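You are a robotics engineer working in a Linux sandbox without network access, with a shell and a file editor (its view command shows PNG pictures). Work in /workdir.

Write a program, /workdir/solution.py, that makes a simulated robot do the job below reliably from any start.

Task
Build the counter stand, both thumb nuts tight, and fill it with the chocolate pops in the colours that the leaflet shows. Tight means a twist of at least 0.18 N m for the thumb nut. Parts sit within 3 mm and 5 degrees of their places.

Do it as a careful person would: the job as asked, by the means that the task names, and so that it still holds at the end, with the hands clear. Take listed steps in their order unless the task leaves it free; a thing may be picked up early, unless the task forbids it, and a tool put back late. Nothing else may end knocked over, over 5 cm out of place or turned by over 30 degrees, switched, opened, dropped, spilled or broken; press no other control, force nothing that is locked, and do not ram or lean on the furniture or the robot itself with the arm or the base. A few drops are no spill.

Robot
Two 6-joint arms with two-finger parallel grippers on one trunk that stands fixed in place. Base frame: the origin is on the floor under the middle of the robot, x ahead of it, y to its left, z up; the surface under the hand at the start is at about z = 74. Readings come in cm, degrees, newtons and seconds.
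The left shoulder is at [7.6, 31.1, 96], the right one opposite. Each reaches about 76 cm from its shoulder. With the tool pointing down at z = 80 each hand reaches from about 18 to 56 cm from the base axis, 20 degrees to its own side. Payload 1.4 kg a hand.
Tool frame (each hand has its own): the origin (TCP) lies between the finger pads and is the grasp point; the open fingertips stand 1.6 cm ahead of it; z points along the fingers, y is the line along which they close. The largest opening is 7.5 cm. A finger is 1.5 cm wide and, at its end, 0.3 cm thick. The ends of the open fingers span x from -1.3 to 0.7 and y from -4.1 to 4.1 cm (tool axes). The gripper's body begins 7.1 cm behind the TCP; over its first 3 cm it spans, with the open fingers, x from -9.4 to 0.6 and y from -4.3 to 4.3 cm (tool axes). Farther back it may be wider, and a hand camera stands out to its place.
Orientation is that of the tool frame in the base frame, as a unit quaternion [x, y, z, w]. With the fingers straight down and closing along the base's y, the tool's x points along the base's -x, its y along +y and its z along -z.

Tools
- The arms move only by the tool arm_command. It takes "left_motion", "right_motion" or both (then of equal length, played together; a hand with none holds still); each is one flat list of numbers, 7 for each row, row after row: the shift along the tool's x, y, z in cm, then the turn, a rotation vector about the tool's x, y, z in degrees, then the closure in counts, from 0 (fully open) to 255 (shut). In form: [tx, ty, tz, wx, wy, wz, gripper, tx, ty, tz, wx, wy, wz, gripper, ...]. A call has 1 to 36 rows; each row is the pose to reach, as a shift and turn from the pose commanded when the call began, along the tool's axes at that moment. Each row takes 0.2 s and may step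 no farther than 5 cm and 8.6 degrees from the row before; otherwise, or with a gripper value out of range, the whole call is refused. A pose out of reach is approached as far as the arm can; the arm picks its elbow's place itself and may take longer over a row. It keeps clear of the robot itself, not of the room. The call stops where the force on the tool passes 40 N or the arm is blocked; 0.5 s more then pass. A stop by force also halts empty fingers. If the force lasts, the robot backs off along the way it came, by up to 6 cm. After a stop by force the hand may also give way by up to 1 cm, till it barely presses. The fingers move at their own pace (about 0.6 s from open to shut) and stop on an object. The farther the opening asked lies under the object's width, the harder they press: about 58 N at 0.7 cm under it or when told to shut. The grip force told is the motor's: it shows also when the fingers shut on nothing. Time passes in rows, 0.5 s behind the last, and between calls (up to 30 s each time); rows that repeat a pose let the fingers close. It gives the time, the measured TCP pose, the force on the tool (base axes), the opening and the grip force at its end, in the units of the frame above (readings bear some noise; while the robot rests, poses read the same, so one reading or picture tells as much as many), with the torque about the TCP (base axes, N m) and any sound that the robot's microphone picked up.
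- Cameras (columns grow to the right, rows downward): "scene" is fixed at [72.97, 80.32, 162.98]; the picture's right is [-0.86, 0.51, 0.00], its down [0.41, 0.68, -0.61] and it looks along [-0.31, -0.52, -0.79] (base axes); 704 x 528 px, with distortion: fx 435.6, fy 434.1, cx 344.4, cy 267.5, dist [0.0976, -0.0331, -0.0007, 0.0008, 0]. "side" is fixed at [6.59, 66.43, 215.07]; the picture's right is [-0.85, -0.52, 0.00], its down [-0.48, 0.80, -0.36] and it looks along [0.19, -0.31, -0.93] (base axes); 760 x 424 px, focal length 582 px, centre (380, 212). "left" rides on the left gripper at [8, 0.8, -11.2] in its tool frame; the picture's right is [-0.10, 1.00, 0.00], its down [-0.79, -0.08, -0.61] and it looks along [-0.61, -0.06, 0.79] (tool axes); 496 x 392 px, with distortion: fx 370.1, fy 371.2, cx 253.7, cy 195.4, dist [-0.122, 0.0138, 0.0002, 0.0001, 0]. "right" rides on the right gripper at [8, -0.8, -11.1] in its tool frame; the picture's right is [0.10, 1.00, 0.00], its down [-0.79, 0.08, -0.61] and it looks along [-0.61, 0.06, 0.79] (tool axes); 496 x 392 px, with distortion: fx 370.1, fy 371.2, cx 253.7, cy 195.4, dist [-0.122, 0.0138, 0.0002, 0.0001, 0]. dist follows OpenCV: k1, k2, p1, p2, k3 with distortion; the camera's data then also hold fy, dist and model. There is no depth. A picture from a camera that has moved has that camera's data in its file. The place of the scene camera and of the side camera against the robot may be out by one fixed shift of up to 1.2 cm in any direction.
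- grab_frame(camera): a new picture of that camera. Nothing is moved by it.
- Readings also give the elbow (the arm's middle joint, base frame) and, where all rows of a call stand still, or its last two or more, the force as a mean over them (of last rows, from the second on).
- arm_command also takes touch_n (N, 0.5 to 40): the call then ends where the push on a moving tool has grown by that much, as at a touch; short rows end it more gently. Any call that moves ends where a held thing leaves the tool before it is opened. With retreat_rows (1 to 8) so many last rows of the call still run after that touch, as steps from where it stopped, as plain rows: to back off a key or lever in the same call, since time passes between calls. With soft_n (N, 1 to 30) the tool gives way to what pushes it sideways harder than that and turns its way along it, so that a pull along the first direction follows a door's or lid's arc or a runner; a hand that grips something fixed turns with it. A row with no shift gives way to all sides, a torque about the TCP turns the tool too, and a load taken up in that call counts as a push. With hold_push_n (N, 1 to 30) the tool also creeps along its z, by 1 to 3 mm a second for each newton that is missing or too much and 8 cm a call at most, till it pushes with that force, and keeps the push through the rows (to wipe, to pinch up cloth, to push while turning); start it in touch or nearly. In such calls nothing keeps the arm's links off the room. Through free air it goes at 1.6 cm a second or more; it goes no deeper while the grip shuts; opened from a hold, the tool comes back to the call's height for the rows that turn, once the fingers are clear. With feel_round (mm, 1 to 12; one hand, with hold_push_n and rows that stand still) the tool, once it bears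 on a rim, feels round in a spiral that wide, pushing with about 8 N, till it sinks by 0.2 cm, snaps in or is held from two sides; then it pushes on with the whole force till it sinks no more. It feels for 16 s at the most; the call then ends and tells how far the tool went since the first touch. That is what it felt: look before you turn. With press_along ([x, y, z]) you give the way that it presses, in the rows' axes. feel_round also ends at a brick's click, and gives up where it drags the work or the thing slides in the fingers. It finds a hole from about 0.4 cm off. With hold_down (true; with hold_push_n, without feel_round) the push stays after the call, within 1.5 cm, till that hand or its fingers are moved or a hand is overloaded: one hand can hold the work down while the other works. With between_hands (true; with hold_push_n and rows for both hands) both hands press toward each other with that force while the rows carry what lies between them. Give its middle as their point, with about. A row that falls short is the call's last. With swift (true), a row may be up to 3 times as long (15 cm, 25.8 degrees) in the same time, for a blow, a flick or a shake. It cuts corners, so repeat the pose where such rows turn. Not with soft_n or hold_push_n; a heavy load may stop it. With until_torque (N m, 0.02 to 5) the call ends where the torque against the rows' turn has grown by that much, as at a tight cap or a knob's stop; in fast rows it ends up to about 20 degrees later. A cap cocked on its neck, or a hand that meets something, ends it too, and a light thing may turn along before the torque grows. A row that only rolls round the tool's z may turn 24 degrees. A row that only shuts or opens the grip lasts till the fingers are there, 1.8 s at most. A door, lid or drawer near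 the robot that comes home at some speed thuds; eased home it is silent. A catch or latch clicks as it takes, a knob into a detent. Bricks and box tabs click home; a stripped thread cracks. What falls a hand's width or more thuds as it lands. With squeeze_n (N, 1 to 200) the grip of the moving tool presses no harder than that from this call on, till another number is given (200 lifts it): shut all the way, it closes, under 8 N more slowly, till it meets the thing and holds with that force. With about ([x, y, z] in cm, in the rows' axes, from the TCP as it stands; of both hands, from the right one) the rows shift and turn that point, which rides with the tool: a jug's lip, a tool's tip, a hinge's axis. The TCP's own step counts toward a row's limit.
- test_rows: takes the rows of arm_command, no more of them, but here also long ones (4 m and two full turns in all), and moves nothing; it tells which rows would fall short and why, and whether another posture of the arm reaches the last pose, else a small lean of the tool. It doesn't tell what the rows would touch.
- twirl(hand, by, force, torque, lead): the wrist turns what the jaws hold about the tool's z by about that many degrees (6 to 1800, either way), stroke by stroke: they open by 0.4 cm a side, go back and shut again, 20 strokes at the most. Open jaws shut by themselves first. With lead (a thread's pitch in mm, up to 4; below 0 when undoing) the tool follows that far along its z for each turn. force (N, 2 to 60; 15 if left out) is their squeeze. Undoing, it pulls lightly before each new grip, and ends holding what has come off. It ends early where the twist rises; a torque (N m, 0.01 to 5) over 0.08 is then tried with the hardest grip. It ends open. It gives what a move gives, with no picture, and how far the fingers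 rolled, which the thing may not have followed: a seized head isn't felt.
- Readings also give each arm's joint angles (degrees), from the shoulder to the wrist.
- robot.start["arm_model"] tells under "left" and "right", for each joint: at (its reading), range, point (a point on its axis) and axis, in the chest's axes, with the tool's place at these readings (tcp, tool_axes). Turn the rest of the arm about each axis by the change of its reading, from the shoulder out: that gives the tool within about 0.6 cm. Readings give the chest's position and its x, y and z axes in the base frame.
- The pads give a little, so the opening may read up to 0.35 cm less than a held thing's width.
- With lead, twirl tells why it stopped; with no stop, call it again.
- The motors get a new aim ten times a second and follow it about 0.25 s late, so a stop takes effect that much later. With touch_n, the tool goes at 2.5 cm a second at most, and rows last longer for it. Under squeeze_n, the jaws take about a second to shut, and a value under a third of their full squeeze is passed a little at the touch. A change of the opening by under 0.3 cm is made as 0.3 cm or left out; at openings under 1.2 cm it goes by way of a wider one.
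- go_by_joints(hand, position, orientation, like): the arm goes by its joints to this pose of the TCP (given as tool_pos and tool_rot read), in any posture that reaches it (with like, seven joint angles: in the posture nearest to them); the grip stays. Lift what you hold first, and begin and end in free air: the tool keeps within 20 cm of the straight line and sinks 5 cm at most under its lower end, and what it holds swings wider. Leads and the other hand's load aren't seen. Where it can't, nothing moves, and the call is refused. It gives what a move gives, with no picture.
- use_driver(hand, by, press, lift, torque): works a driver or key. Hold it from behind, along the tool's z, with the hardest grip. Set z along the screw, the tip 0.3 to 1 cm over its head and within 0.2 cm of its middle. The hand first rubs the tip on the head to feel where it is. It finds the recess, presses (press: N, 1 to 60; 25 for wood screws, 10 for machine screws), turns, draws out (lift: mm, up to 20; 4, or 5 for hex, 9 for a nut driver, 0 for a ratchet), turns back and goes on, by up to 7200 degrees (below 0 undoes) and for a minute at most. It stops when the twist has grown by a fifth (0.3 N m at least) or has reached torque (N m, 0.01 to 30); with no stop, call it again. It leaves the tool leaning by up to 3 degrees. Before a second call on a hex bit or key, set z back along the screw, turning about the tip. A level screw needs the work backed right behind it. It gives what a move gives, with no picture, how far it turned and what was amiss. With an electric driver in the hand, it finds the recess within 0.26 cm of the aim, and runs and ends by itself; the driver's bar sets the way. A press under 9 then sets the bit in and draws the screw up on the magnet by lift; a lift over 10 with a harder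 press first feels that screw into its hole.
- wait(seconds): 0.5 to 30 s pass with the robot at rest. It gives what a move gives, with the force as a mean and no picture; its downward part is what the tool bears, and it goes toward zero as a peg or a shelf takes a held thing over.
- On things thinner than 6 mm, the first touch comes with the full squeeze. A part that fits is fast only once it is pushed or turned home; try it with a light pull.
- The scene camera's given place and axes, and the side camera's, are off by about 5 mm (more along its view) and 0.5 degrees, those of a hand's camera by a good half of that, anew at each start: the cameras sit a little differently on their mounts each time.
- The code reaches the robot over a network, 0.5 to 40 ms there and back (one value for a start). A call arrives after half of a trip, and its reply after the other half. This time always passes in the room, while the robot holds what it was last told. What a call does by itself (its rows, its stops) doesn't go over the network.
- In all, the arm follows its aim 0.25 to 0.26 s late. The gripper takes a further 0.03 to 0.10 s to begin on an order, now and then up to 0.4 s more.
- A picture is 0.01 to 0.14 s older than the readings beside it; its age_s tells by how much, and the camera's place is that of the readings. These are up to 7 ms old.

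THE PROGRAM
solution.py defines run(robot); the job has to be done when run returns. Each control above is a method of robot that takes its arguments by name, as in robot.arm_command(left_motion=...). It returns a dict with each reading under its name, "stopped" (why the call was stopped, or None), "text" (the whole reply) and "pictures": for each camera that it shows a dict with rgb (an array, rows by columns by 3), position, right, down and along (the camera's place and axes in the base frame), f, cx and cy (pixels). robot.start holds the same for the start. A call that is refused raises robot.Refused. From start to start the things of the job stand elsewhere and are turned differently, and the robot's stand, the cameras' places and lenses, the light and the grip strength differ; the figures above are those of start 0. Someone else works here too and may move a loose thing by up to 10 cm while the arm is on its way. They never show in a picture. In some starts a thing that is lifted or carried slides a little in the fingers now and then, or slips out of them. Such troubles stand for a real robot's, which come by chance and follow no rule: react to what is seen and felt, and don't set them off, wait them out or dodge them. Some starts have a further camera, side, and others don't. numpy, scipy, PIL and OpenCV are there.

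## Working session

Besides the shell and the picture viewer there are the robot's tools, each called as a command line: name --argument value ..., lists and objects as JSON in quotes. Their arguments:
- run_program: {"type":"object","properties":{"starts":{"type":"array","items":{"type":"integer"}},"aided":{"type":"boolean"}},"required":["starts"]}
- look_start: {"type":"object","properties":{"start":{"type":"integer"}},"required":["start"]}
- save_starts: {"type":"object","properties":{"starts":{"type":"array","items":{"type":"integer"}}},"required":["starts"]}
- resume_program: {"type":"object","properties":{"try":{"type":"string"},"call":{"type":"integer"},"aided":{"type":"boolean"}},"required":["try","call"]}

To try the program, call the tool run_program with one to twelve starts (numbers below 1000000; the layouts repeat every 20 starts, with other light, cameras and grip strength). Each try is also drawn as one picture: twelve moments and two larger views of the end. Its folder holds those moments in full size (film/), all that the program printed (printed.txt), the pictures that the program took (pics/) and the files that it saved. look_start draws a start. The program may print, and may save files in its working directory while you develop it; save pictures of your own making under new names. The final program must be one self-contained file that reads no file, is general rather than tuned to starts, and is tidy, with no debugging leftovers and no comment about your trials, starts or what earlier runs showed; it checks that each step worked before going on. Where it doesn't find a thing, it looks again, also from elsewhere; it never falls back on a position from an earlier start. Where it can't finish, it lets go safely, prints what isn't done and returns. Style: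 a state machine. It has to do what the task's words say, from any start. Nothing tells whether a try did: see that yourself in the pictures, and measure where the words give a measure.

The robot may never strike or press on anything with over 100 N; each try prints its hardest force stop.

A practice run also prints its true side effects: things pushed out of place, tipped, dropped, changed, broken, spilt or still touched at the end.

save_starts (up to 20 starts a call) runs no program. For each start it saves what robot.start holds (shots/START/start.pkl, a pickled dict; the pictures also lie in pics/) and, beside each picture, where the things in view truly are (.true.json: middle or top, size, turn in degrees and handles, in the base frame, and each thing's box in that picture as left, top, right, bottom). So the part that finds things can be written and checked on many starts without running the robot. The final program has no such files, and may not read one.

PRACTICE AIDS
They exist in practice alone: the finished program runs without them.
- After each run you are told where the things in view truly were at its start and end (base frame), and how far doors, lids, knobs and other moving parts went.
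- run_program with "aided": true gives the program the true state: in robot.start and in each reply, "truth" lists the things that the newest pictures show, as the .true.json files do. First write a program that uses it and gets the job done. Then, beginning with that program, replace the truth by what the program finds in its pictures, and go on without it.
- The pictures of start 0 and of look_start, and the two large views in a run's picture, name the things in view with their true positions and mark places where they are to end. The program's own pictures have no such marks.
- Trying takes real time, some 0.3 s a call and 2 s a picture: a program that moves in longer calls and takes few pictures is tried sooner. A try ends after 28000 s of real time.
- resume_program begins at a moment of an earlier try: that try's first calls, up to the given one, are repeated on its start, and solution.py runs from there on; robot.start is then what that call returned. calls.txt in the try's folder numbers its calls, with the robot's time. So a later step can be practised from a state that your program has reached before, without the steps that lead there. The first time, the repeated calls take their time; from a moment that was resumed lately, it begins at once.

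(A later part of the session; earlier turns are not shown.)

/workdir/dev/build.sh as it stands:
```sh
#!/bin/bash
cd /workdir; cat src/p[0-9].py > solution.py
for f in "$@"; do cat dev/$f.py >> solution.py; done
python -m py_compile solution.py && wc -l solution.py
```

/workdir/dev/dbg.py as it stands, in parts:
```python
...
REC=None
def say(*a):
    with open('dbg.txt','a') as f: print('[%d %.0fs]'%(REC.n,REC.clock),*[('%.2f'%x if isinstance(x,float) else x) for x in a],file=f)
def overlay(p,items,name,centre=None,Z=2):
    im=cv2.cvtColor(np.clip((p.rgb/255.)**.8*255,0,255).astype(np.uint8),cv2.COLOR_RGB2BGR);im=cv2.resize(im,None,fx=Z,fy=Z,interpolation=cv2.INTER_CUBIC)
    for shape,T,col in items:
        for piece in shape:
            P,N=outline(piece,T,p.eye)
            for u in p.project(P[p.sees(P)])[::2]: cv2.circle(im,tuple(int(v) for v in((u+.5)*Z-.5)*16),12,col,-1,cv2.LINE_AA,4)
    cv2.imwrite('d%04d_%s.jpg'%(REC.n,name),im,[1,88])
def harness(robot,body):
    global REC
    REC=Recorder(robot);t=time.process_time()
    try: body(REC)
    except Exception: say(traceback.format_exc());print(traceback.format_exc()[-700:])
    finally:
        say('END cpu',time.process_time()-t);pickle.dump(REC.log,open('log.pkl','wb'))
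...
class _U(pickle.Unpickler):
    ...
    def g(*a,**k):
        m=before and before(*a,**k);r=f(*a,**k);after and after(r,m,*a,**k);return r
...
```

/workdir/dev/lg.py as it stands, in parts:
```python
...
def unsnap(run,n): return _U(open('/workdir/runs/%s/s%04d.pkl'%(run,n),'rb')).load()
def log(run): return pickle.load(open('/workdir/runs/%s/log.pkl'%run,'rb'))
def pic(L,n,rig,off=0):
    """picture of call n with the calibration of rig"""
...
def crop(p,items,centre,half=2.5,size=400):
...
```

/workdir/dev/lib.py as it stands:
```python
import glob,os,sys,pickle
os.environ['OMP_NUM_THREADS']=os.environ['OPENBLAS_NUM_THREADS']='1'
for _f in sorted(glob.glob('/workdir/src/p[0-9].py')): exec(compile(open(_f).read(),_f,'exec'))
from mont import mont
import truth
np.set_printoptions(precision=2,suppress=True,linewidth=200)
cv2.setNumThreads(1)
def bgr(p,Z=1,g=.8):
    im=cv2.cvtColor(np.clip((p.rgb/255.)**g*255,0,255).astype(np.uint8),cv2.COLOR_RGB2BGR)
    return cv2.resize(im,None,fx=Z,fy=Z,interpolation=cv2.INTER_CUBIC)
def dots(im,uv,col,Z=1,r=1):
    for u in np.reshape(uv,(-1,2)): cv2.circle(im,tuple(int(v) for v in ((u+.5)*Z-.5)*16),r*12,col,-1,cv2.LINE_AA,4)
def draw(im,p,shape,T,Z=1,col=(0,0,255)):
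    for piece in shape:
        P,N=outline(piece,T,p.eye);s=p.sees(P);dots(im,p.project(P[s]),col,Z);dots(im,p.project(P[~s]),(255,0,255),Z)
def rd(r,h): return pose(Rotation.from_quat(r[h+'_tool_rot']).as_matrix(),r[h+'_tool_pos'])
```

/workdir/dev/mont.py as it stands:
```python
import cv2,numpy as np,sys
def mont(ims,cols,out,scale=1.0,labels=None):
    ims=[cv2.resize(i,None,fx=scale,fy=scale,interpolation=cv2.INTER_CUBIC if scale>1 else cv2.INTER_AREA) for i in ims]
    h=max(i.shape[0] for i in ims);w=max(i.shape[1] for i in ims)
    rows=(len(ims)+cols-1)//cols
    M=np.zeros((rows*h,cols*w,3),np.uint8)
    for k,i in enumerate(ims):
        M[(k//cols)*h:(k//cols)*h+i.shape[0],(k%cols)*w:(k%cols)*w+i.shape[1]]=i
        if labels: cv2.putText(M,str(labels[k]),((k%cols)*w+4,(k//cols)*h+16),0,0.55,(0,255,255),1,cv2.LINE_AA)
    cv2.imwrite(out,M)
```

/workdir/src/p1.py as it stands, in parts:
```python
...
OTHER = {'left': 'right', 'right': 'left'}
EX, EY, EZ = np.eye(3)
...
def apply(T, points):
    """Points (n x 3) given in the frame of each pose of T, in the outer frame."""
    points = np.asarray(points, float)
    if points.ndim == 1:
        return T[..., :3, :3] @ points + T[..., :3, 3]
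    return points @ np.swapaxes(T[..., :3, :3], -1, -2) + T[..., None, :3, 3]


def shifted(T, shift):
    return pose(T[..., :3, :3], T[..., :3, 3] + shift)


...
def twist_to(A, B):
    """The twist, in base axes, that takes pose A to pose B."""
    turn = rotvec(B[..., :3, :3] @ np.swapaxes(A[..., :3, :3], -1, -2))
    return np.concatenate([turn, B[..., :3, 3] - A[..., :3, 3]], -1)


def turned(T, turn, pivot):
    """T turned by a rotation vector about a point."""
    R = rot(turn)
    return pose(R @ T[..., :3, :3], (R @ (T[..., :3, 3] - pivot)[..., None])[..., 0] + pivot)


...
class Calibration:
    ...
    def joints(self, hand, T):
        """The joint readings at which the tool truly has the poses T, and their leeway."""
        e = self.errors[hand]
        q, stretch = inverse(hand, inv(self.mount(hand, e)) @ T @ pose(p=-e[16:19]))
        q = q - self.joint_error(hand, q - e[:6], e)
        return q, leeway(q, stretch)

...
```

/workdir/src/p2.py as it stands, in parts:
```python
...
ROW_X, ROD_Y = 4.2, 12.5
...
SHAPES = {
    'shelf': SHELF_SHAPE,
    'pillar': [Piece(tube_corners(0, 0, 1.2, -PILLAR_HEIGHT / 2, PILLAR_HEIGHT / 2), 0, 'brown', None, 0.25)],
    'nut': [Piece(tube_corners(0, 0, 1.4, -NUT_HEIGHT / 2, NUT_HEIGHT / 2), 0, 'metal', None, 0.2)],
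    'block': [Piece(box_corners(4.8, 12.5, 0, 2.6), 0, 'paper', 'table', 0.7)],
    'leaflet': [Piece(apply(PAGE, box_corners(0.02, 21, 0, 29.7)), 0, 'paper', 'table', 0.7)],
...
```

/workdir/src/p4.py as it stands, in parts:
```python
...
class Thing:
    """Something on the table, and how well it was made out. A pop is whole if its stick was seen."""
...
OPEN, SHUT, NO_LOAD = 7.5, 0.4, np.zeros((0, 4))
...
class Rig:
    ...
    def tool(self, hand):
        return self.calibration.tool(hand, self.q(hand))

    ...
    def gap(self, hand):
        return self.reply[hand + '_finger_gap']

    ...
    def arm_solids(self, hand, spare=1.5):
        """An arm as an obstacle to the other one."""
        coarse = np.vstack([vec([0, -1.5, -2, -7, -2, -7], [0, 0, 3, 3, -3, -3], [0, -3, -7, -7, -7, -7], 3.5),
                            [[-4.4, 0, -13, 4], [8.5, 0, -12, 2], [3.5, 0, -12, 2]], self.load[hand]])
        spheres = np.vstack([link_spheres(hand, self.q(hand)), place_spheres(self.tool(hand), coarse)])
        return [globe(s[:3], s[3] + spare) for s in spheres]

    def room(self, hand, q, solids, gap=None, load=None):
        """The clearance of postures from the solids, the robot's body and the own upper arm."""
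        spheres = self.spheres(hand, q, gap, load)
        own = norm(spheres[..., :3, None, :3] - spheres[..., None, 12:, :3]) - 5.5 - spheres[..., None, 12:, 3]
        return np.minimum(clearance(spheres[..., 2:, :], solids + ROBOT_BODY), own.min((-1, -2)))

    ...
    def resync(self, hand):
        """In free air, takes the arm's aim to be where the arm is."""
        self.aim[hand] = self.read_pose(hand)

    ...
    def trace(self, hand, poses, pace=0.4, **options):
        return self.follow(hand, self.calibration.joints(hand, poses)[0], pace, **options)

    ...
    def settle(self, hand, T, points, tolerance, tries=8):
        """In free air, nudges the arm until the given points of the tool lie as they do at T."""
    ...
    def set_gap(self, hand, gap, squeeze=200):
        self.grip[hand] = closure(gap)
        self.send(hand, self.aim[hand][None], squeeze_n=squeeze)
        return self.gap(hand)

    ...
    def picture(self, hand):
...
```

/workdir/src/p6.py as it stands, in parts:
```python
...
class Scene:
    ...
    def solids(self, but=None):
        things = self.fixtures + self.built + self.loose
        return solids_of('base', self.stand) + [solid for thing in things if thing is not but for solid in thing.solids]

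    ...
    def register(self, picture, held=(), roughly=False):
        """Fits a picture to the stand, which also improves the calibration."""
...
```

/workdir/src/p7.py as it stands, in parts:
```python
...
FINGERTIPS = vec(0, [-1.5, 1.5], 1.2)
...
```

```bash
cd /workdir/runs; for s in 100 101 103; do grep -hE "PLAN|LOWER|MOUNTED|Setback|END|refit (nut|shelf)" 013_start$s/dbg.txt | cut -c1-140; echo; done; tail -25 013_start102/dbg.txt | grep -E "PLAN|refit|milk', " | cut -c1-600; sed -n '/refit nut/,$p' 013_start100/dbg.txt | tail -19 | cut -c1-130
```

```text
[94 166s] PLAN pillar [48.04  1.31 76.63] left 41.23  w 2.40 tilt 28 28
[135 215s] LOWER pillar -0.03 mouth 7.20 [-0.08  0.19  0.07 -0.04 -0.02  0.03]
[141 220s] MOUNTED [0.06 0.05 0.05] tilt 0.6 TRUE (array([ 4.22, 12.53,  4.7 ]), 0, 113.0)
[141 220s] PLAN pillar [38.73 44.54 76.47] left 41.17  w 2.40 tilt 28 28
[181 278s] LOWER pillar 0.40 mouth 7.20 [ 0.    0.2   0.08 -0.04  0.04 -0.4 ]
[201 298s] LOWER pillar 1.12 mouth 7.20 [-0.02 -0.05  0.07 -0.02 -0.03 -1.12]
[225 323s] LOWER pillar 0.09 mouth 7.20 [ 0.18  0.25 -0.11 -0.04  0.   -0.09]
[231 327s] MOUNTED [ 0.04 -0.05  0.05] tilt 0.2 TRUE (array([  4.18, -12.57,   4.7 ]), 0, 154.0)
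[231 327s] PLAN shelf [29.59 19.77 75.72] left 39.82  w 4.00 tilt 0 0
[235 333s]  refit shelf [ 0.12 -0.16 -0.07  0.02  0.1   0.07] 0.52
[240 340s]  refit shelf [ 0.36  0.04  0.05 -0.    0.05  0.06] 0.51
[245 348s]  refit shelf [-0.91 -0.89  0.22 -0.11 -0.1  -0.21] 0.31
[261 363s] LOWER shelf -0.08 mouth 2.20 [ 0.01  0.16  0.15 -0.03  0.07  0.08]
[267 368s]  refit shelf [-0.18 -0.72 -0.01  0.1   0.03  0.  ] 0.19
[267 368s] MOUNTED [0.1  0.02 0.  ] tilt 0.7 TRUE (array([4.3 , 0.02, 8.6 ]), 0, -89.0)
[267 368s] PLAN nut [42.58 -0.24 74.91] left 33.51  w 2.80 tilt 35 35
[272 383s]  refit nut [-0.41  1.24 -0.64  0.06  0.02 -0.12] 0.77
[279 390s]  refit nut [ 4.04  7.42  0.02  0.04  0.19 -0.15] 0.41
[284 401s]  refit nut [-1.63 -7.53  0.15  0.35  0.18 -0.12] 0.67
[288 405s]  refit nut [ 0.69 -1.1  -0.    0.08  0.14 -0.02] 0.64
[297 413s] LOWER nut 0.88 mouth 1.20 [-0.91  0.4   0.29 -0.09 -0.1  -0.88]
[297 413s] END cpu 35.98

[102 165s] PLAN pillar [63.54 26.45 76.51] left 41.19  w 2.40 tilt 47 47
[141 211s] LOWER pillar 0.01 mouth 7.20 [ 0.15  0.44  0.14 -0.09  0.   -0.01]
[147 216s] MOUNTED [ 0.07 -0.01  0.01] tilt 0.6 TRUE (array([ 4.26, 12.49,  4.7 ]), 0, 31.0)
[147 216s] PLAN pillar [ 43.6  -32.23  76.37] right 41.16  w 2.40 tilt 42 42
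[186 263s] LOWER pillar 0.04 mouth 7.20 [ 0.03  0.02  0.12 -0.09 -0.05 -0.04]
[192 268s] MOUNTED [0.03 0.01 0.  ] tilt 0.1 TRUE (array([  4.25, -12.54,   4.7 ]), 0, 94.0)
[192 268s] PLAN shelf [35.02 11.63 75.74] left 31.90  w 4.00 tilt 1 0
[196 275s]  refit shelf [ 0.01  0.73 -0.16 -0.07  0.04  0.05] 0.54
[201 280s]  refit shelf [ 0.57 -0.45 -0.09  0.    0.05  0.14] 0.49
[209 301s]  refit shelf [ 0.85 -0.87 -0.12 -0.    0.05 -0.28] 0.36
[224 316s] LOWER shelf 0.03 mouth 2.20 [ 0.18  0.67  0.03 -0.05  0.08 -0.03]
[230 321s]  refit shelf [-0.13  0.06  0.01  0.08 -0.02  0.03] 0.43
[230 321s] MOUNTED [ 0.08 -0.03  0.03] tilt 0.1 TRUE (array([ 4.3 , -0.03,  8.6 ]), 0, 93.0)
[230 321s] PLAN nut [41.52 55.56 74.52] left 33.73  w 2.80 tilt 14 14
[234 329s]  refit nut [-0.2   0.31 -0.25  0.21 -0.14  0.03] 0.83
[242 337s]  refit nut [ 0.54 -0.38 -0.01  0.07 -0.03  0.07] 0.74
[247 345s]  refit nut [-1.6   3.02 -0.   -0.38  0.09  0.32] 0.58
[251 348s]  refit nut [ 1.45 -0.67 -0.   -0.03 -0.04  0.01] 0.63
[258 355s] LOWER nut 1.19 mouth 1.20 [ 0.06  0.25 -0.05 -0.05 -0.04 -1.19]
[258 355s] END cpu 28.42

[96 171s] PLAN pillar [59.23 46.33 76.46] left 41.20  w 2.40 tilt 28 28
[135 219s] LOWER pillar -0.02 mouth 7.20 [-0.13  0.19 -0.02 -0.06 -0.04  0.02]
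[141 224s] MOUNTED [0.05 0.03 0.04] tilt 0.5 TRUE (array([ 4.28, 12.48,  4.7 ]), 0, -5.0)
[141 224s] PLAN pillar [ 35.26 -20.43  76.71] left 41.17  w 2.40 tilt 42 42
[178 279s] LOWER pillar -0.02 mouth 7.20 [ 0.41  0.27  0.02 -0.07  0.14  0.02]
[184 284s] MOUNTED [0.07 0.03 0.06] tilt 0.2 TRUE (array([  4.22, -12.53,   4.7 ]), 0, -100.0)
[184 284s] PLAN shelf [26.98 27.71 75.68] left 39.69  w 4.00 tilt 0 0
[188 290s]  refit shelf [-0.16  0.22 -0.28  0.1   0.1   0.11] 0.56
[193 297s]  refit shelf [ 0.65 -0.37 -0.21  0.02  0.07  0.1 ] 0.42
[199 310s]  refit shelf [ 0.17  0.27  0.09 -0.02  0.03 -0.04] 0.37
[210 322s] LOWER shelf 1.18 mouth 2.20 [-0.18  0.54  0.07 -0.07 -0.09 -1.18]
[214 325s]  refit shelf [-0.49  0.09 -0.05  0.01 -0.02 -0.01] 0.37
[225 336s] LOWER shelf 1.09 mouth 2.20 [ 0.07  0.2   0.12 -0.08  0.06 -1.09]
[229 339s]  refit shelf [-0.35  0.13  0.05  0.    0.03  0.03] 0.35
[243 353s] LOWER shelf 0.24 mouth 2.20 [ 0.07  0.21  0.11 -0.01  0.14 -0.24]
[249 357s]  refit shelf [-0.29  0.58 -0.02  0.02 -0.13  0.15] 0.46
[249 357s] MOUNTED [ 0.02 -0.13  0.15] tilt 0.6 TRUE (array([ 4.3 , -0.12,  8.6 ]), 0, -91.0)
[249 357s] PLAN nut [39.43  9.14 74.88] left 31.85  w 2.80 tilt 42 42
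[254 372s]  refit nut [-0.35  0.65  1.28  0.17  0.17 -0.06] 0.64
[260 380s]  refit nut [-0.78  1.18  0.03  0.34  0.1  -0.16] 0.49
[265 392s]  refit nut [-7.72  5.65 -0.12 -0.24  0.05 -0.21] 0.58
[270 396s]  refit nut [-2.43 -0.99  0.   -0.09 -0.04  0.01] 0.54
[272 396s]  refit nut [-0.52 -0.29  0.01  0.01 -0.03 -0.  ] 0.55
[274 396s]  refit nut [ 0.54 -0.05  0.01 -0.01 -0.03 -0.  ] 0.51
[282 405s] LOWER nut 1.06 mouth 1.20 [-0.27  0.23 -0.02 -0.02 -0.07 -1.06]
[282 405s] END cpu 46.01

[117 190s]  refit milk [-0.15  0.18 -2.24  0.32  0.52 -0.13] 0.28
[283 401s]  cam right reach 9 357 409 [ 0.18 -0.06  0.07  0.17 -0.16  0.02]
[284 401s]  cam left reach 9 60 86 [ 0.    0.06  0.05 -0.11  0.03 -0.06]
[284 401s]  refit nut [-1.63 -7.53  0.15  0.35  0.18 -0.12] 0.67
[285 404s]   slide left aim-now [-0.17  0.03 -0.02  0.06 -0.03  0.06] at [46.4  33.15 87.39] F [-0. -0. -1.]
[287 405s]  cam right reach 8 358 407 [ 0.13 -0.04  0.01  0.09 -0.09  0.02]
[288 405s]  cam left reach 9 73 102 [-0.08 -0.01  0.11 -0.07  0.02  0.02]
[288 405s]  refit nut [ 0.69 -1.1  -0.    0.08  0.14 -0.02] 0.64
[289 406s]   slide left aim-now [-0.4   0.12 -0.18 -0.09 -0.1  -0.1 ] at [46.51 33.09 86.54] F [ 0.  0. -1.]
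[290 407s]   slide left aim-now [ 0.04  0.04 -0.26 -0.07 -0.08 -0.02] at [46.43 33.01 85.99] F [ 1.  0. -0.]
[291 408s]   slide left aim-now [-0.03  0.29 -0.23 -0.12 -0.02 -0.07] at [46.48 32.95 85.79] F [-0. -0.  0.]
[292 409s]   slide left aim-now [-0.04  0.1  -0.31 -0.11 -0.   -0.07] at [46.43 32.96 85.54] F [-2.  0. -2.]
[293 410s]   slide left aim-now [-0.1   0.14 -0.33 -0.16 -0.   -0.13] at [46.48 32.98 85.35] F [0. 0. 1.]
[294 410s]   slide left aim-now [-0.07  0.17 -0.25 -0.23  0.04 -0.29] at [46.51 32.95 85.25] F [-1. -1.  2.]
[295 411s]   slide left aim-now [-0.21  0.21 -0.22 -0.29  0.03 -0.52] at [46.52 32.99 85.21] F [-0. -2.  4.]
[296 412s]   slide left aim-now [-0.56  0.31  0.02 -0.32 -0.1  -0.76] at [46.49 33.12 85.21] F [ 0. -2.  5.]
[297 413s]   slide left aim-now [-1.31  0.66  0.21 -0.38 -0.16 -0.98] at [46.51 33.1  85.18] F [ 0. -1.  7.]
[297 413s] LOWER nut 0.88 mouth 1.20 [-0.91  0.4   0.29 -0.09 -0.1  -0.88]
[297 413s] STATE screw nut
[297 413s] END cpu 35.98
```

```bash
cd /workdir/dev; cat >> lg.py <<'E'
def snaps(run): return sorted(int(f[-8:-4]) for f in glob.glob('/workdir/runs/%s/s0*.pkl'%run))
E
cat > zo.py <<'E'
"""zo.py cols half run:n,n ... : crops of the overlay pictures around the red dots"""
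import sys,glob,cv2,numpy as np
from mont import mont
F=[];ims=[];h=int(sys.argv[2])
for a in sys.argv[3:]:
    r,p=a.split(':')
    for q in p.split(','): F+=sorted(glob.glob('/workdir/runs/%s/d%04d_*.jpg'%(r,int(q))))
for f in F:
    im=cv2.imread(f);i=im.astype(int);m=(i[...,2]>170)&(i[...,1]<60)&(i[...,0]<70);y,x=np.nonzero(m);c=((x.min()+x.max())/2,(y.min()+y.max())/2) if len(x) else (496,392)
    ims.append(cv2.resize(cv2.getRectSubPix(im,(2*h,2*h),c),(320,320),interpolation=cv2.INTER_CUBIC))
mont(ims,int(sys.argv[1]),'/workdir/v/a.png',1,[f[-26:-4] for f in F])
E
cd ..; python - <<'E'
s=open('dev/dbg.py').read().replace("[::2]: cv2.circle(im,tuple(int(v) for v in((u+.5)*Z-.5)*16),12,col,-1,cv2.LINE_AA,4)",": cv2.circle(im,tuple(int(v) for v in((u+.5)*Z-.5)*16),18,col,-1,cv2.LINE_AA,4)").replace("[1,88]","[1,92]");open('dev/dbg.py','w').write(s)
E
cd dev; cat > l8.py <<'E'
from lg import *
ims=[]
for run,ks in(('013_start100',(287,288)),('013_start101',(250,251)),('013_start103',(273,274))):
    j=unsnap(run,snaps(run)[-1]);L=log(run);sc=j.scene;g=j.rig;h=j.hands.hold
    g.reply=L[ks[0]-1][2];T=g.tool(h.hand)@h.grip
    for k in ks:
        p=pic(L,k,g);sc.register(p,[Thing('nut',T)]);ims.append(crop(p,[(sc.stand_shape,sc.stand,(255,255,0)),(SHAPES['nut'],T,(0,0,255))],T[:3,3]-1.2*EZ,4,500))
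mont(ims[::2]+ims[1::2],3,'/workdir/v/a.png')
E
python l8.py
```

```text
Traceback (most recent call last):
  File "/workdir/dev/l8.py", line 5, in <module>
    g.reply=L[ks[0]-1][2];T=g.tool(h.hand)@h.grip
                            ~~~~~~^^^^^^^^
  File "/workdir/src/p4.py", line 172, in tool
    return self.calibration.tool(hand, self.q(hand))
                                       ~~~~~~^^^^^^
  File "/workdir/src/p4.py", line 169, in q
    return inverse(hand, self.read_pose(hand))[0]
                         ~~~~~~~~~~~~~~^^^^^^
  File "/workdir/src/p4.py", line 166, in read_pose
    return pose(Rotation.from_quat(self.reply[hand + '_tool_rot']).as_matrix(), self.reply[hand + '_tool_pos'])
                                   ~~~~~~~~~~^^^^^^^^^^^^^^^^^^^^
KeyError: 'left_tool_rot'
```

View /workdir/v/a.png

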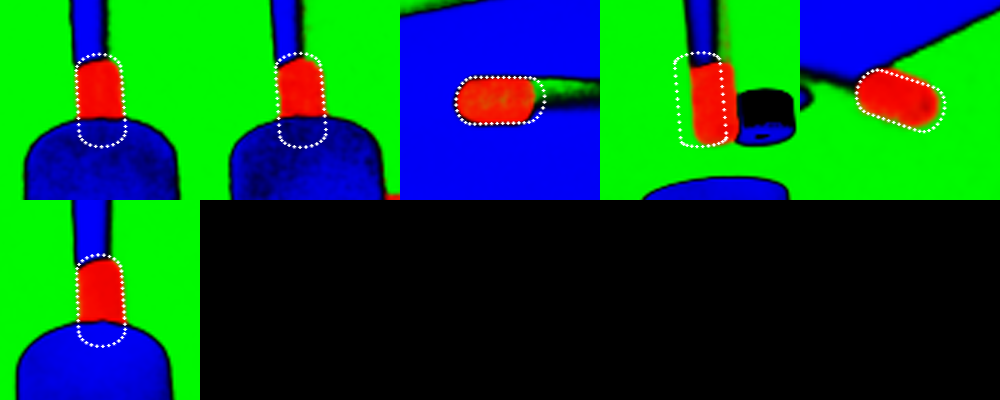

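```bash
cd /workdir/dev; sed -i 's/g.reply=L\[ks\[0\]-1\]\[2\];/pic(L,ks[0],g);/' l8.py; rm /workdir/v/a.png; python l8.py
```

```text
(no output)
```

View /workdir/v/a.png

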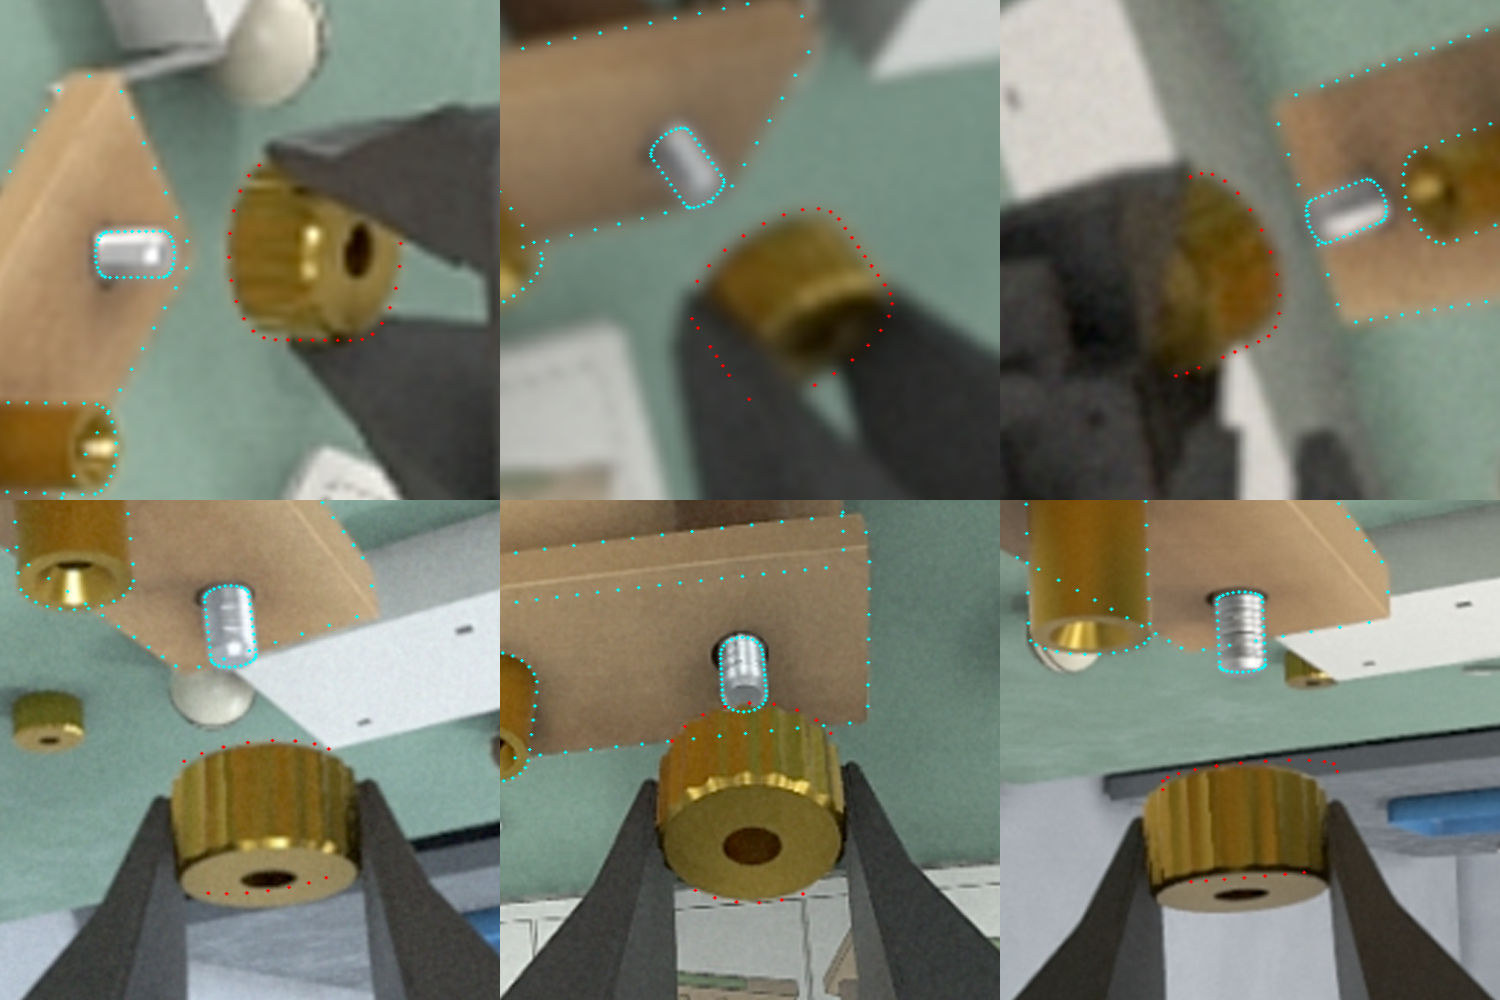

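```bash
cd /workdir; cat > dev/x10.py <<'E'
def span(g,h,tool,pivot,solids):
    a=np.arange(-170,171,5.);q,m=g.calibration.joints(h,turned(tool,a[:,None]*EZ,pivot));ok=(m>3)&(g.room(h,q,solids,3.8,NO_LOAD)>.25);lab=ndimage.label(ok)[0];s=a[lab==lab[34]];return s.min(),s.max()
def tr():
    for r in REC.log[::-1]:
        T=r[2].get('truth')
        if T: return [(t['name'][-4:],t['centre'],t['yaw'],t['tilt']) for t in T if t['name']=='stand base' or 'nut' in t['name'] and t['centre'][2]>76]
def body(robot):
    j=unsnap('013_start101',258,);g=j.rig;H=j.hands;sc=j.scene;h=H.hold.hand;g.reply=robot.start
    tool=g.tool(h);pivot=apply(tool,H.hold.grip[:3,3]);lo,hi=span(g,h,tool,pivot,sc.solids()+g.arm_solids(OTHER[h]));say('span',lo,hi,pivot,apply(sc.stand,[ROW_X,ROD_Y,0]))
    def swing(a,b,dz0,dz1,pace=1,**o):
        s=np.linspace(0,1,30)[:,None];ok=g.trace(h,shifted(turned(tool,(a+(b-a)*s)*EZ,pivot),(dz0+(dz1-dz0)*s)*EZ),pace,**o);n=g.tool(h)
        say('swing',a,b,ok,'yaw %.1f'%twist_to(tool,n)[2],apply(n,H.hold.grip[:3,3])-pivot,'F',np.array(g.reply[h+'_wrist_force']).round(),'M',g.reply[h+'_moment'],'gap',g.gap(h),tr());return apply(n,H.hold.grip[:3,3])[2]-pivot[2]
    say(g.reply['text'][:900])
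    z=swing(0,lo,-.7,-.7,.6)
    for k in range(7):
        swing(lo,lo,z-.1,z-.1);g.set_gap(h,3.8);g.picture(h);say('open',tr());swing(lo,hi,z,z);g.set_gap(h,0,15);z=swing(hi,lo,z-.3,z-.5)
    overlay(g.picture(h),[],'end')
def run(robot): harness(robot,body)
E
dev/build.sh dbg x10
```

```text
2046 solution.py
```

resume_program --try "013_start101" --call 258 --aided true

```text
start 101: the program ran to its end; ended at 488 s after 52 calls; force stops 0; side effects: pop nut is still touched; picture: runs/014_start101/film.png
truly, at the start (base frame, cm): stand base middle [48.9, 12.3, 78.7], turned -87.0 degrees; stand shelf middle [34.6, 11.4, 76.6], turned -92.0 degrees; wooden pillar middle [63.1, 26.2, 76.5], turned 59.0 degrees; wooden pillar middle [43.1, -32.2, 76.5], turned 123.0 degrees; milk chocolate pop middle [31.3, 43.5, 74.9], turned -176.0 degrees; white chocolate pop middle [56.8, -11.0, 74.9], turned 146.0 degrees; ruby chocolate pop middle [33.7, -29.8, 74.9], turned -129.0 degrees; milk chocolate pop middle [58.7, 54.9, 74.9], turned -31.0 degrees; white chocolate pop middle [34.9, 31.8, 74.9], turned -109.0 degrees; ruby chocolate pop middle [35.8, -12.4, 74.9], turned 76.0 degrees; milk chocolate pop middle [61.1, 35.0, 74.9], turned -80.0 degrees; white chocolate pop middle [63.3, 13.1, 74.9], turned -41.0 degrees; ruby chocolate pop middle [63.3, -1.4, 74.9], turned -70.0 degrees; thumb nut middle [41.1, 54.9, 74.8], turned -143.0 degrees; thumb nut middle [45.4, -9.3, 74.8], turned 123.0 degrees; drying block middle [46.5, 42.5, 75.3], turned -90.0 degrees
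truly, at the end (base frame, cm): stand base middle [49.1, 12.2, 78.7], turned -87.0 degrees; stand shelf middle [53.3, 12.4, 82.6], turned 93.0 degrees; wooden pillar middle [52.7, 24.9, 78.7], turned 28.0 degrees; wooden pillar middle [53.9, -0.1, 78.7], turned 93.0 degrees; milk chocolate pop middle [31.3, 43.5, 74.9], turned -176.0 degrees; white chocolate pop middle [56.8, -11.0, 74.9], turned 146.0 degrees; ruby chocolate pop middle [33.7, -29.8, 74.9], turned -129.0 degrees; milk chocolate pop middle [58.7, 54.9, 74.9], turned -31.0 degrees; white chocolate pop middle [34.9, 31.8, 74.9], turned -109.0 degrees; ruby chocolate pop middle [35.8, -12.4, 74.9], turned 76.0 degrees; milk chocolate pop middle [61.1, 35.0, 74.9], turned -80.0 degrees; white chocolate pop middle [63.3, 13.1, 74.9], turned -41.0 degrees; ruby chocolate pop middle [63.3, -1.4, 74.9], turned -70.0 degrees; thumb nut middle [52.7, 24.9, 83.2], turned -15.0 degrees; thumb nut middle [45.4, -9.3, 74.8], turned 123.0 degrees; drying block middle [46.5, 42.5, 75.3], turned -90.0 degrees
```

```bash
cd /workdir/runs; grep -v "  gap" 014_start101/dbg.txt | cut -c1-230 | head -50
```

```text
[258 355s] span -125.00 100.00 [52.99 25.15 84.17] [52.93 25.09 74.  ]
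[258 355s] clock: 354.6
left_tool_pos: [52.85, 24.78, 85.04]
left_tool_rot: [-0.053, 0.988, 0.005, 0.142]
left_wrist_force: [1.1, 0.5, 4.3]
left_moment: [0.02, 0.01, -0.02]
left_finger_gap: 2.81
left_gripper_force: 11.9
left_joint angles: [6.4, 43.3, 0.0, 73.9, 46.8, 93.2, 12.1]
left_elbow: [26.0, 27.8, 115.2]
right_tool_pos: [34.54, 0.01, 98.45]
right_tool_rot: [-0.085, 0.949, 0.249, 0.176]
right_wrist_force: [-0.7, -0.7, -0.3]
right_moment: [-0.01, -0.02, -0.02]
right_finger_gap: 0.43
right_gripper_force: 0.1
right_joint angles: [38.4, 9.1, 0.0, 99.8, 37.5, 77.9, 32.0]
right_elbow: [10.79, -26.18, 122.11]
left joints allow a turn about the tool's z of: [130.0, -100.0]
chest position: [-0.01, 0.01, 96.01]
chest axes: [[1.0, 0.0, 0.0001], [0.0, 1.0, 0.0], [-0.0001, 0.0, 1.0]]
[259 361s] swing 0 -125.00 True yaw -124.4 [-0.1  -0.14  0.06] F [1. 0. 0.] M [0.0, -0.03, 0.03] gap 2.81 [('base', [49.0, 12.2, 78.7], -87.0, 0), (' nut', [52.6, 24.8, 84.2], 87.0, 2)]
[260 362s] swing -125.00 -125.00 True yaw -124.6 [-0.11 -0.22  0.12] F [-0.  1. -1.] M [-0.04, 0.01, 0.0] gap 2.81 [('base', [49.0, 12.2, 78.7], -87.0, 0), (' nut', [52.6, 24.8, 84.2], 87.0, 2)]
[263 364s] open [('base', [49.0, 12.2, 78.7], -87.0, 0), (' nut', [52.6, 24.5, 84.0], 86.0, 17)]
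[264 371s] swing -125.00 100.00 True yaw 100.0 [ 0.1  -0.01  0.66] F [ 0. -0.  1.] M [0.0, 0.02, -0.03] gap 3.81 [('base', [49.0, 12.2, 78.7], -87.0, 0), (' nut', [52.6, 24.9, 83.7], 86.0, 0)]
[266 379s] swing 100.00 -125.00 True yaw -124.5 [-0.09 -0.08  0.27] F [-2. -0.  0.] M [-0.01, -0.1, 0.06] gap 2.85 [('base', [49.0, 12.2, 78.7], -87.0, 0), (' nut', [52.6, 24.9, 83.7], -137.0, 0)]
[267 380s] swing -125.00 -125.00 True yaw -124.5 [-0.14 -0.05  0.31] F [-2.  0. -1.] M [-0.06, -0.01, 0.02] gap 2.85 [('base', [49.0, 12.2, 78.7], -87.0, 0), (' nut', [52.6, 24.9, 83.7], -137.0, 0)]
[270 382s] open [('base', [49.0, 12.2, 78.7], -87.0, 0), (' nut', [52.6, 24.9, 83.7], -137.0, 0)]
[271 388s] swing -125.00 100.00 True yaw 99.9 [ 0.15 -0.01  0.83] F [0. 0. 0.] M [-0.01, -0.02, 0.04] gap 3.74 [('base', [49.0, 12.2, 78.7], -87.0, 0), (' nut', [52.6, 24.9, 83.7], -137.0, 0)]
[273 396s] swing 100.00 -125.00 True yaw -124.6 [-0.03 -0.12  0.53] F [-1.  1.  0.] M [-0.05, -0.12, 0.05] gap 2.79 [('base', [49.1, 12.2, 78.7], -87.0, 0), (' nut', [52.7, 24.9, 83.6], -4.0, 0)]
[274 397s] swing -125.00 -125.00 True yaw -124.5 [-0.06 -0.14  0.56] F [-2.  0. -0.] M [-0.02, -0.03, 0.04] gap 2.78 [('base', [49.1, 12.2, 78.7], -87.0, 0), (' nut', [52.7, 24.9, 83.6], -4.0, 0)]
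[277 399s] open [('base', [49.1, 12.2, 78.7], -87.0, 0), (' nut', [52.7, 24.9, 83.6], -4.0, 0)]
[278 406s] swing -125.00 100.00 True yaw 100.1 [0.21 0.01 1.02] F [-2.  0.  0.] M [0.01, -0.01, -0.02] gap 3.78 [('base', [49.1, 12.2, 78.7], -87.0, 0), (' nut', [52.7, 24.9, 83.6], -4.0, 0)]
[280 414s] swing 100.00 -125.00 True yaw -124.5 [ 0.03 -0.    0.78] F [-1.  0. -1.] M [-0.01, 0.03, 0.03] gap 2.70 [('base', [49.1, 12.2, 78.7], -87.0, 0), (' nut', [52.7, 24.9, 83.5], 132.0, 0)]
[281 417s] STOP stopped in row 2 (left hand): the held thing left the tool; the commanded pose is now the measured one
[281 417s] swing -125.00 -125.00 False yaw -124.9 [ 0.1  -0.01  1.02] F [0. 1. 0.] M [-0.02, 0.02, -0.03] gap 0.00 [('base', [49.1, 12.2, 78.7], -87.0, 0), (' nut', [52.7, 24.9, 83.5], 132.0, 0)]
[284 419s] open [('base', [49.1, 12.2, 78.7], -87.0, 0), (' nut', [52.7, 24.9, 83.5], 132.0, 0)]
[285 426s] swing -125.00 100.00 True yaw 99.6 [-0.01  0.09  0.96] F [-2.  0. -0.] M [0.01, -0.03, -0.03] gap 3.80 [('base', [49.1, 12.2, 78.7], -87.0, 0), (' nut', [52.7, 24.9, 83.5], 132.0, 0)]
[287 434s] swing 100.00 -125.00 True yaw -124.4 [0.04 0.   0.69] F [-1.  1.  0.] M [-0.03, -0.01, 0.04] gap 2.70 [('base', [49.1, 12.2, 78.7], -87.0, 0), (' nut', [52.7, 24.9, 83.4], -85.0, 0)]
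[288 435s] swing -125.00 -125.00 True yaw -124.6 [ 0.03 -0.03  0.77] F [0. 1. 1.] M [-0.01, -0.03, -0.01] gap 2.69 [('base', [49.1, 12.2, 78.7], -87.0, 0), (' nut', [52.7, 24.9, 83.4], -85.0, 0)]
[291 436s] open [('base', [49.1, 12.2, 78.7], -87.0, 0), (' nut', [52.7, 24.9, 83.4], -85.0, 0)]
[292 443s] swing -125.00 100.00 True yaw 100.0 [0.12 0.15 0.91] F [2. 1. 0.] M [0.02, 0.0, 0.02] gap 3.80 [('base', [49.1, 12.2, 78.7], -87.0, 0), (' nut', [52.7, 24.9, 83.4], -85.0, 0)]
[294 451s] swing 100.00 -125.00 True yaw -124.5 [0.07 0.05 0.49] F [-1.  0.  1.] M [0.0, -0.05, 0.04] gap 2.72 [('base', [49.1, 12.2, 78.7], -87.0, 0), (' nut', [52.7, 24.9, 83.4], 59.0, 0)]
[295 452s] swing -125.00 -125.00 True yaw -124.5 [0.04 0.08 0.48] F [-2.  0.  1.] M [-0.05, -0.06, 0.02] gap 2.72 [('base', [49.1, 12.2, 78.7], -87.0, 0), (' nut', [52.7, 24.9, 83.4], 59.0, 0)]
[298 454s] open [('base', [49.1, 12.2, 78.7], -87.0, 0), (' nut', [52.7, 24.9, 83.4], 59.0, 0)]
[299 461s] swing -125.00 100.00 True yaw 99.7 [0.06 0.05 0.72] F [-2.  0. -1.] M [0.01, 0.01, -0.01] gap 3.72 [('base', [49.1, 12.2, 78.7], -87.0, 0), (' nut', [52.7, 24.9, 83.4], 59.0, 0)]
[301 469s] swing 100.00 -125.00 True yaw -124.5 [0.12 0.1  0.49] F [-1.  1.  2.] M [0.06, 0.01, 0.02] gap 2.70 [('base', [49.1, 12.2, 78.7], -87.0, 0), (' nut', [52.7, 24.9, 83.3], -157.0, 0)]
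[302 470s] swing -125.00 -125.00 True yaw -124.5 [0.09 0.13 0.5 ] F [-1.  0.  0.] M [-0.01, -0.02, 0.03] gap 2.70 [('base', [49.1, 12.2, 78.7], -87.0, 0), (' nut', [52.7, 24.9, 83.3], -157.0, 0)]
[305 472s] open [('base', [49.1, 12.2, 78.7], -87.0, 0), (' nut', [52.7, 24.9, 83.3], -157.0, 0)]
[306 479s] swing -125.00 100.00 True yaw 99.8 [0.06 0.11 0.53] F [ 3. -0.  0.] M [0.04, 0.0, 0.04] gap 3.80 [('base', [49.1, 12.2, 78.7], -87.0, 0), (' nut', [52.7, 24.9, 83.3], -157.0, 0)]
```

```bash
cd /workdir/runs; sed -n '/^\[17[6-9]/p;/^\[18[0-2]/p;/^\[19[7-9]/p;/^\[20[01]/p' 013_start100/dbg.txt | grep slide | cut -c1-120; echo;  sed -n '/^\[20[5-9]/p;/^\[21[01]/p;/^\[22[1-5]/p;/^\[2(39|4[0-3])/p' 013_start103/dbg.txt | grep slide | cut -c1-120; tail -2 014_start101/calls.txt | cut -c1-150; cd ..; python - <<'E'
s=open('dev/x10.py').read()
i=s.index("    say(g.reply['text']");j=s.index('def run(')
s=s[:i]+'''    g.resync(h);g.grip[h]=255;REC.n=310;z=-.85
    for k in range(4):
        g.set_gap(h,3.8);swing(lo,hi,z,z);g.settle(h,shifted(turned(tool,hi*EZ,pivot),z*EZ),FINGERTIPS,.12,2);g.set_gap(h,0,15);g.resync(h)
        a=hi
        while a>lo+10:
            b=max(a-(225 if k<1 else 10 if abs(g.reply[h+'_moment'][2])>.1 else 45),lo);swing(a,b,z,z,.7,until_torque=.2)
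            a=twist_to(tool,g.tool(h))[2] if g.reply['stopped'] else b
            if g.reply['stopped']:
                for i in range(9): swing(a,a-3,z,z);a-=3
                swing(a,a+12,z,z);g.set_gap(h,3.8);overlay(g.picture(h),[],'end');say(tr());return
'''+s[j:]
s=s.replace("g.reply=robot.start\n    tool=g.tool(h);","tool=g.tool(h);").replace("    def swing","    g.reply=robot.start\n    def swing")
open('dev/x10.py','w').write(s)
E
dev/build.sh dbg x10
```

```text
[176 273s]   slide left aim-now [ 0.46  0.97 -0.03 -0.17  0.11 -0.56] at [46.77  9.2  82.01] F [ 0. -1.  0.]
[177 274s]   slide left aim-now [ 0.31  0.9  -0.11 -0.21  0.12 -0.61] at [46.77  9.18 81.46] F [0. 0. 0.]
[178 275s]   slide left aim-now [ 0.26  1.   -0.15 -0.31  0.01 -0.53] at [46.84  9.29 81.09] F [-2.  1.  1.]
[179 276s]   slide left aim-now [ 0.25  1.03  0.04 -0.33  0.09 -0.71] at [46.78  9.14 81.02] F [ 0. -0.  1.]
[180 277s]   slide left aim-now [ 0.21  1.07  0.14 -0.35  0.11 -0.81] at [46.77  9.15 80.86] F [0. 0. 1.]
[181 278s]   slide left aim-now [ 0.24  1.21  0.15 -0.37  0.13 -0.88] at [46.76  9.14 80.68] F [ 1. -1.  0.]
[182 282s]   slide left aim-now [ 0.11  0.02 -0.03  0.02 -0.02  0.17] at [46.69  9.2  89.7 ] F [-0.  0. -1.]
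[197 294s]   slide left aim-now [ 0.21  0.49  0.22 -0.    0.07 -0.6 ] at [46.66  9.26 83.67] F [ 0. -1.  0.]
[198 295s]   slide left aim-now [ 0.12  0.4   0.27  0.    0.1  -0.56] at [46.68  9.2  82.63] F [-2.  1.  1.]
[199 297s]   slide left aim-now [ 0.14  0.35  0.19 -0.02  0.06 -0.58] at [46.71  9.25 81.75] F [-1.  0.  1.]
[200 298s]   slide left aim-now [ 0.1   0.31  0.26  0.02  0.15 -0.79] at [46.67  9.14 81.5 ] F [-2.  2.  2.]
[201 298s]   slide left aim-now [ 0.1   0.29  0.31 -0.    0.09 -0.93] at [46.72  9.24 81.4 ] F [ 1.  0. -0.]

[205 317s]   slide left aim-now [ 0.72  0.29 -0.47 -0.17  0.06 -0.3 ] at [46.17 28.2  84.93] F [-1. -1. -2.]
[206 318s]   slide left aim-now [ 0.62  0.2  -0.36 -0.14 -0.01 -0.22] at [46.12 28.28 84.6 ] F [-0. -1. -1.]
[207 319s]   slide left aim-now [ 0.53  0.05 -0.32 -0.14  0.02 -0.31] at [46.12 28.21 84.36] F [-0. -0. -1.]
[208 320s]   slide left aim-now [ 0.55  0.02 -0.12 -0.21  0.09 -0.47] at [46.19 28.15 84.03] F [1. 0. 1.]
[209 320s]   slide left aim-now [ 0.46  0.04 -0.14 -0.27  0.07 -0.79] at [46.21 28.21 83.99] F [0. 0. 3.]
[210 322s]   slide left aim-now [ 0.32  0.59 -0.09 -0.3  -0.03 -1.07] at [46.2  28.31 84.02] F [2. 0. 4.]
[211 324s]   slide left aim-now [ 0.31 -0.42 -0.1   0.1  -0.04  0.38] at [46.03 28.26 87.05] F [-1. -0. -1.]
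[221 332s]   slide left aim-now [ 0.39  0.56 -0.13 -0.13  0.   -0.54] at [46.09 28.16 84.84] F [-1. -1. -1.]
[222 333s]   slide left aim-now [ 0.53  0.58 -0.06 -0.14  0.04 -0.66] at [46.11 28.18 84.58] F [ 0.  0. -1.]
[223 334s]   slide left aim-now [ 0.34  0.6   0.01 -0.21  0.13 -0.66] at [46.18 28.13 84.04] F [-0.  1. -0.]
[224 335s]   slide left aim-now [ 0.45  0.78  0.08 -0.25  0.18 -0.84] at [46.18 28.15 83.95] F [-1. -0.  1.]
[225 336s]   slide left aim-now [ 0.49  0.9   0.16 -0.3   0.2  -1.08] at [46.19 28.19 83.94] F [ 1. -0.  4.]
309 487.9 s wait
310 487.9 s grab_frame
2051 solution.py
```

resume_program --try "014_start101" --call 310 --aided true

```text
start 101: the program ran to its end; ended at 583 s after 40 calls; force stops 0; side effects: none; picture: runs/015_start101/film.png
truly, at the start (base frame, cm): stand base middle [48.9, 12.3, 78.7], turned -87.0 degrees; stand shelf middle [34.6, 11.4, 76.6], turned -92.0 degrees; wooden pillar middle [63.1, 26.2, 76.5], turned 59.0 degrees; wooden pillar middle [43.1, -32.2, 76.5], turned 123.0 degrees; milk chocolate pop middle [31.3, 43.5, 74.9], turned -176.0 degrees; white chocolate pop middle [56.8, -11.0, 74.9], turned 146.0 degrees; ruby chocolate pop middle [33.7, -29.8, 74.9], turned -129.0 degrees; milk chocolate pop middle [58.7, 54.9, 74.9], turned -31.0 degrees; white chocolate pop middle [34.9, 31.8, 74.9], turned -109.0 degrees; ruby chocolate pop middle [35.8, -12.4, 74.9], turned 76.0 degrees; milk chocolate pop middle [61.1, 35.0, 74.9], turned -80.0 degrees; white chocolate pop middle [63.3, 13.1, 74.9], turned -41.0 degrees; ruby chocolate pop middle [63.3, -1.4, 74.9], turned -70.0 degrees; thumb nut middle [41.1, 54.9, 74.8], turned -143.0 degrees; thumb nut middle [45.4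, -9.3, 74.8], turned 123.0 degrees; drying block middle [46.5, 42.5, 75.3], turned -90.0 degrees
truly, at the end (base frame, cm): stand base middle [48.9, 12.1, 78.7], turned -87.0 degrees; stand shelf middle [53.1, 12.4, 82.6], turned 93.0 degrees; wooden pillar middle [52.4, 24.8, 78.7], turned 29.0 degrees; wooden pillar middle [53.8, -0.1, 78.7], turned 94.0 degrees; milk chocolate pop middle [31.3, 43.5, 74.9], turned -176.0 degrees; white chocolate pop middle [56.8, -11.0, 74.9], turned 146.0 degrees; ruby chocolate pop middle [33.7, -29.8, 74.9], turned -129.0 degrees; milk chocolate pop middle [58.7, 54.9, 74.9], turned -31.0 degrees; white chocolate pop middle [34.9, 31.8, 74.9], turned -109.0 degrees; ruby chocolate pop middle [35.8, -12.4, 74.9], turned 76.0 degrees; milk chocolate pop middle [61.1, 35.0, 74.9], turned -80.0 degrees; white chocolate pop middle [63.3, 13.1, 74.9], turned -41.0 degrees; ruby chocolate pop middle [63.3, -1.4, 74.9], turned -70.0 degrees; thumb nut middle [52.4, 24.8, 83.0], turned 75.0 degrees; thumb nut middle [45.4, -9.3, 74.8], turned 123.0 degrees; drying block middle [46.5, 42.5, 75.3], turned -90.0 degrees
```

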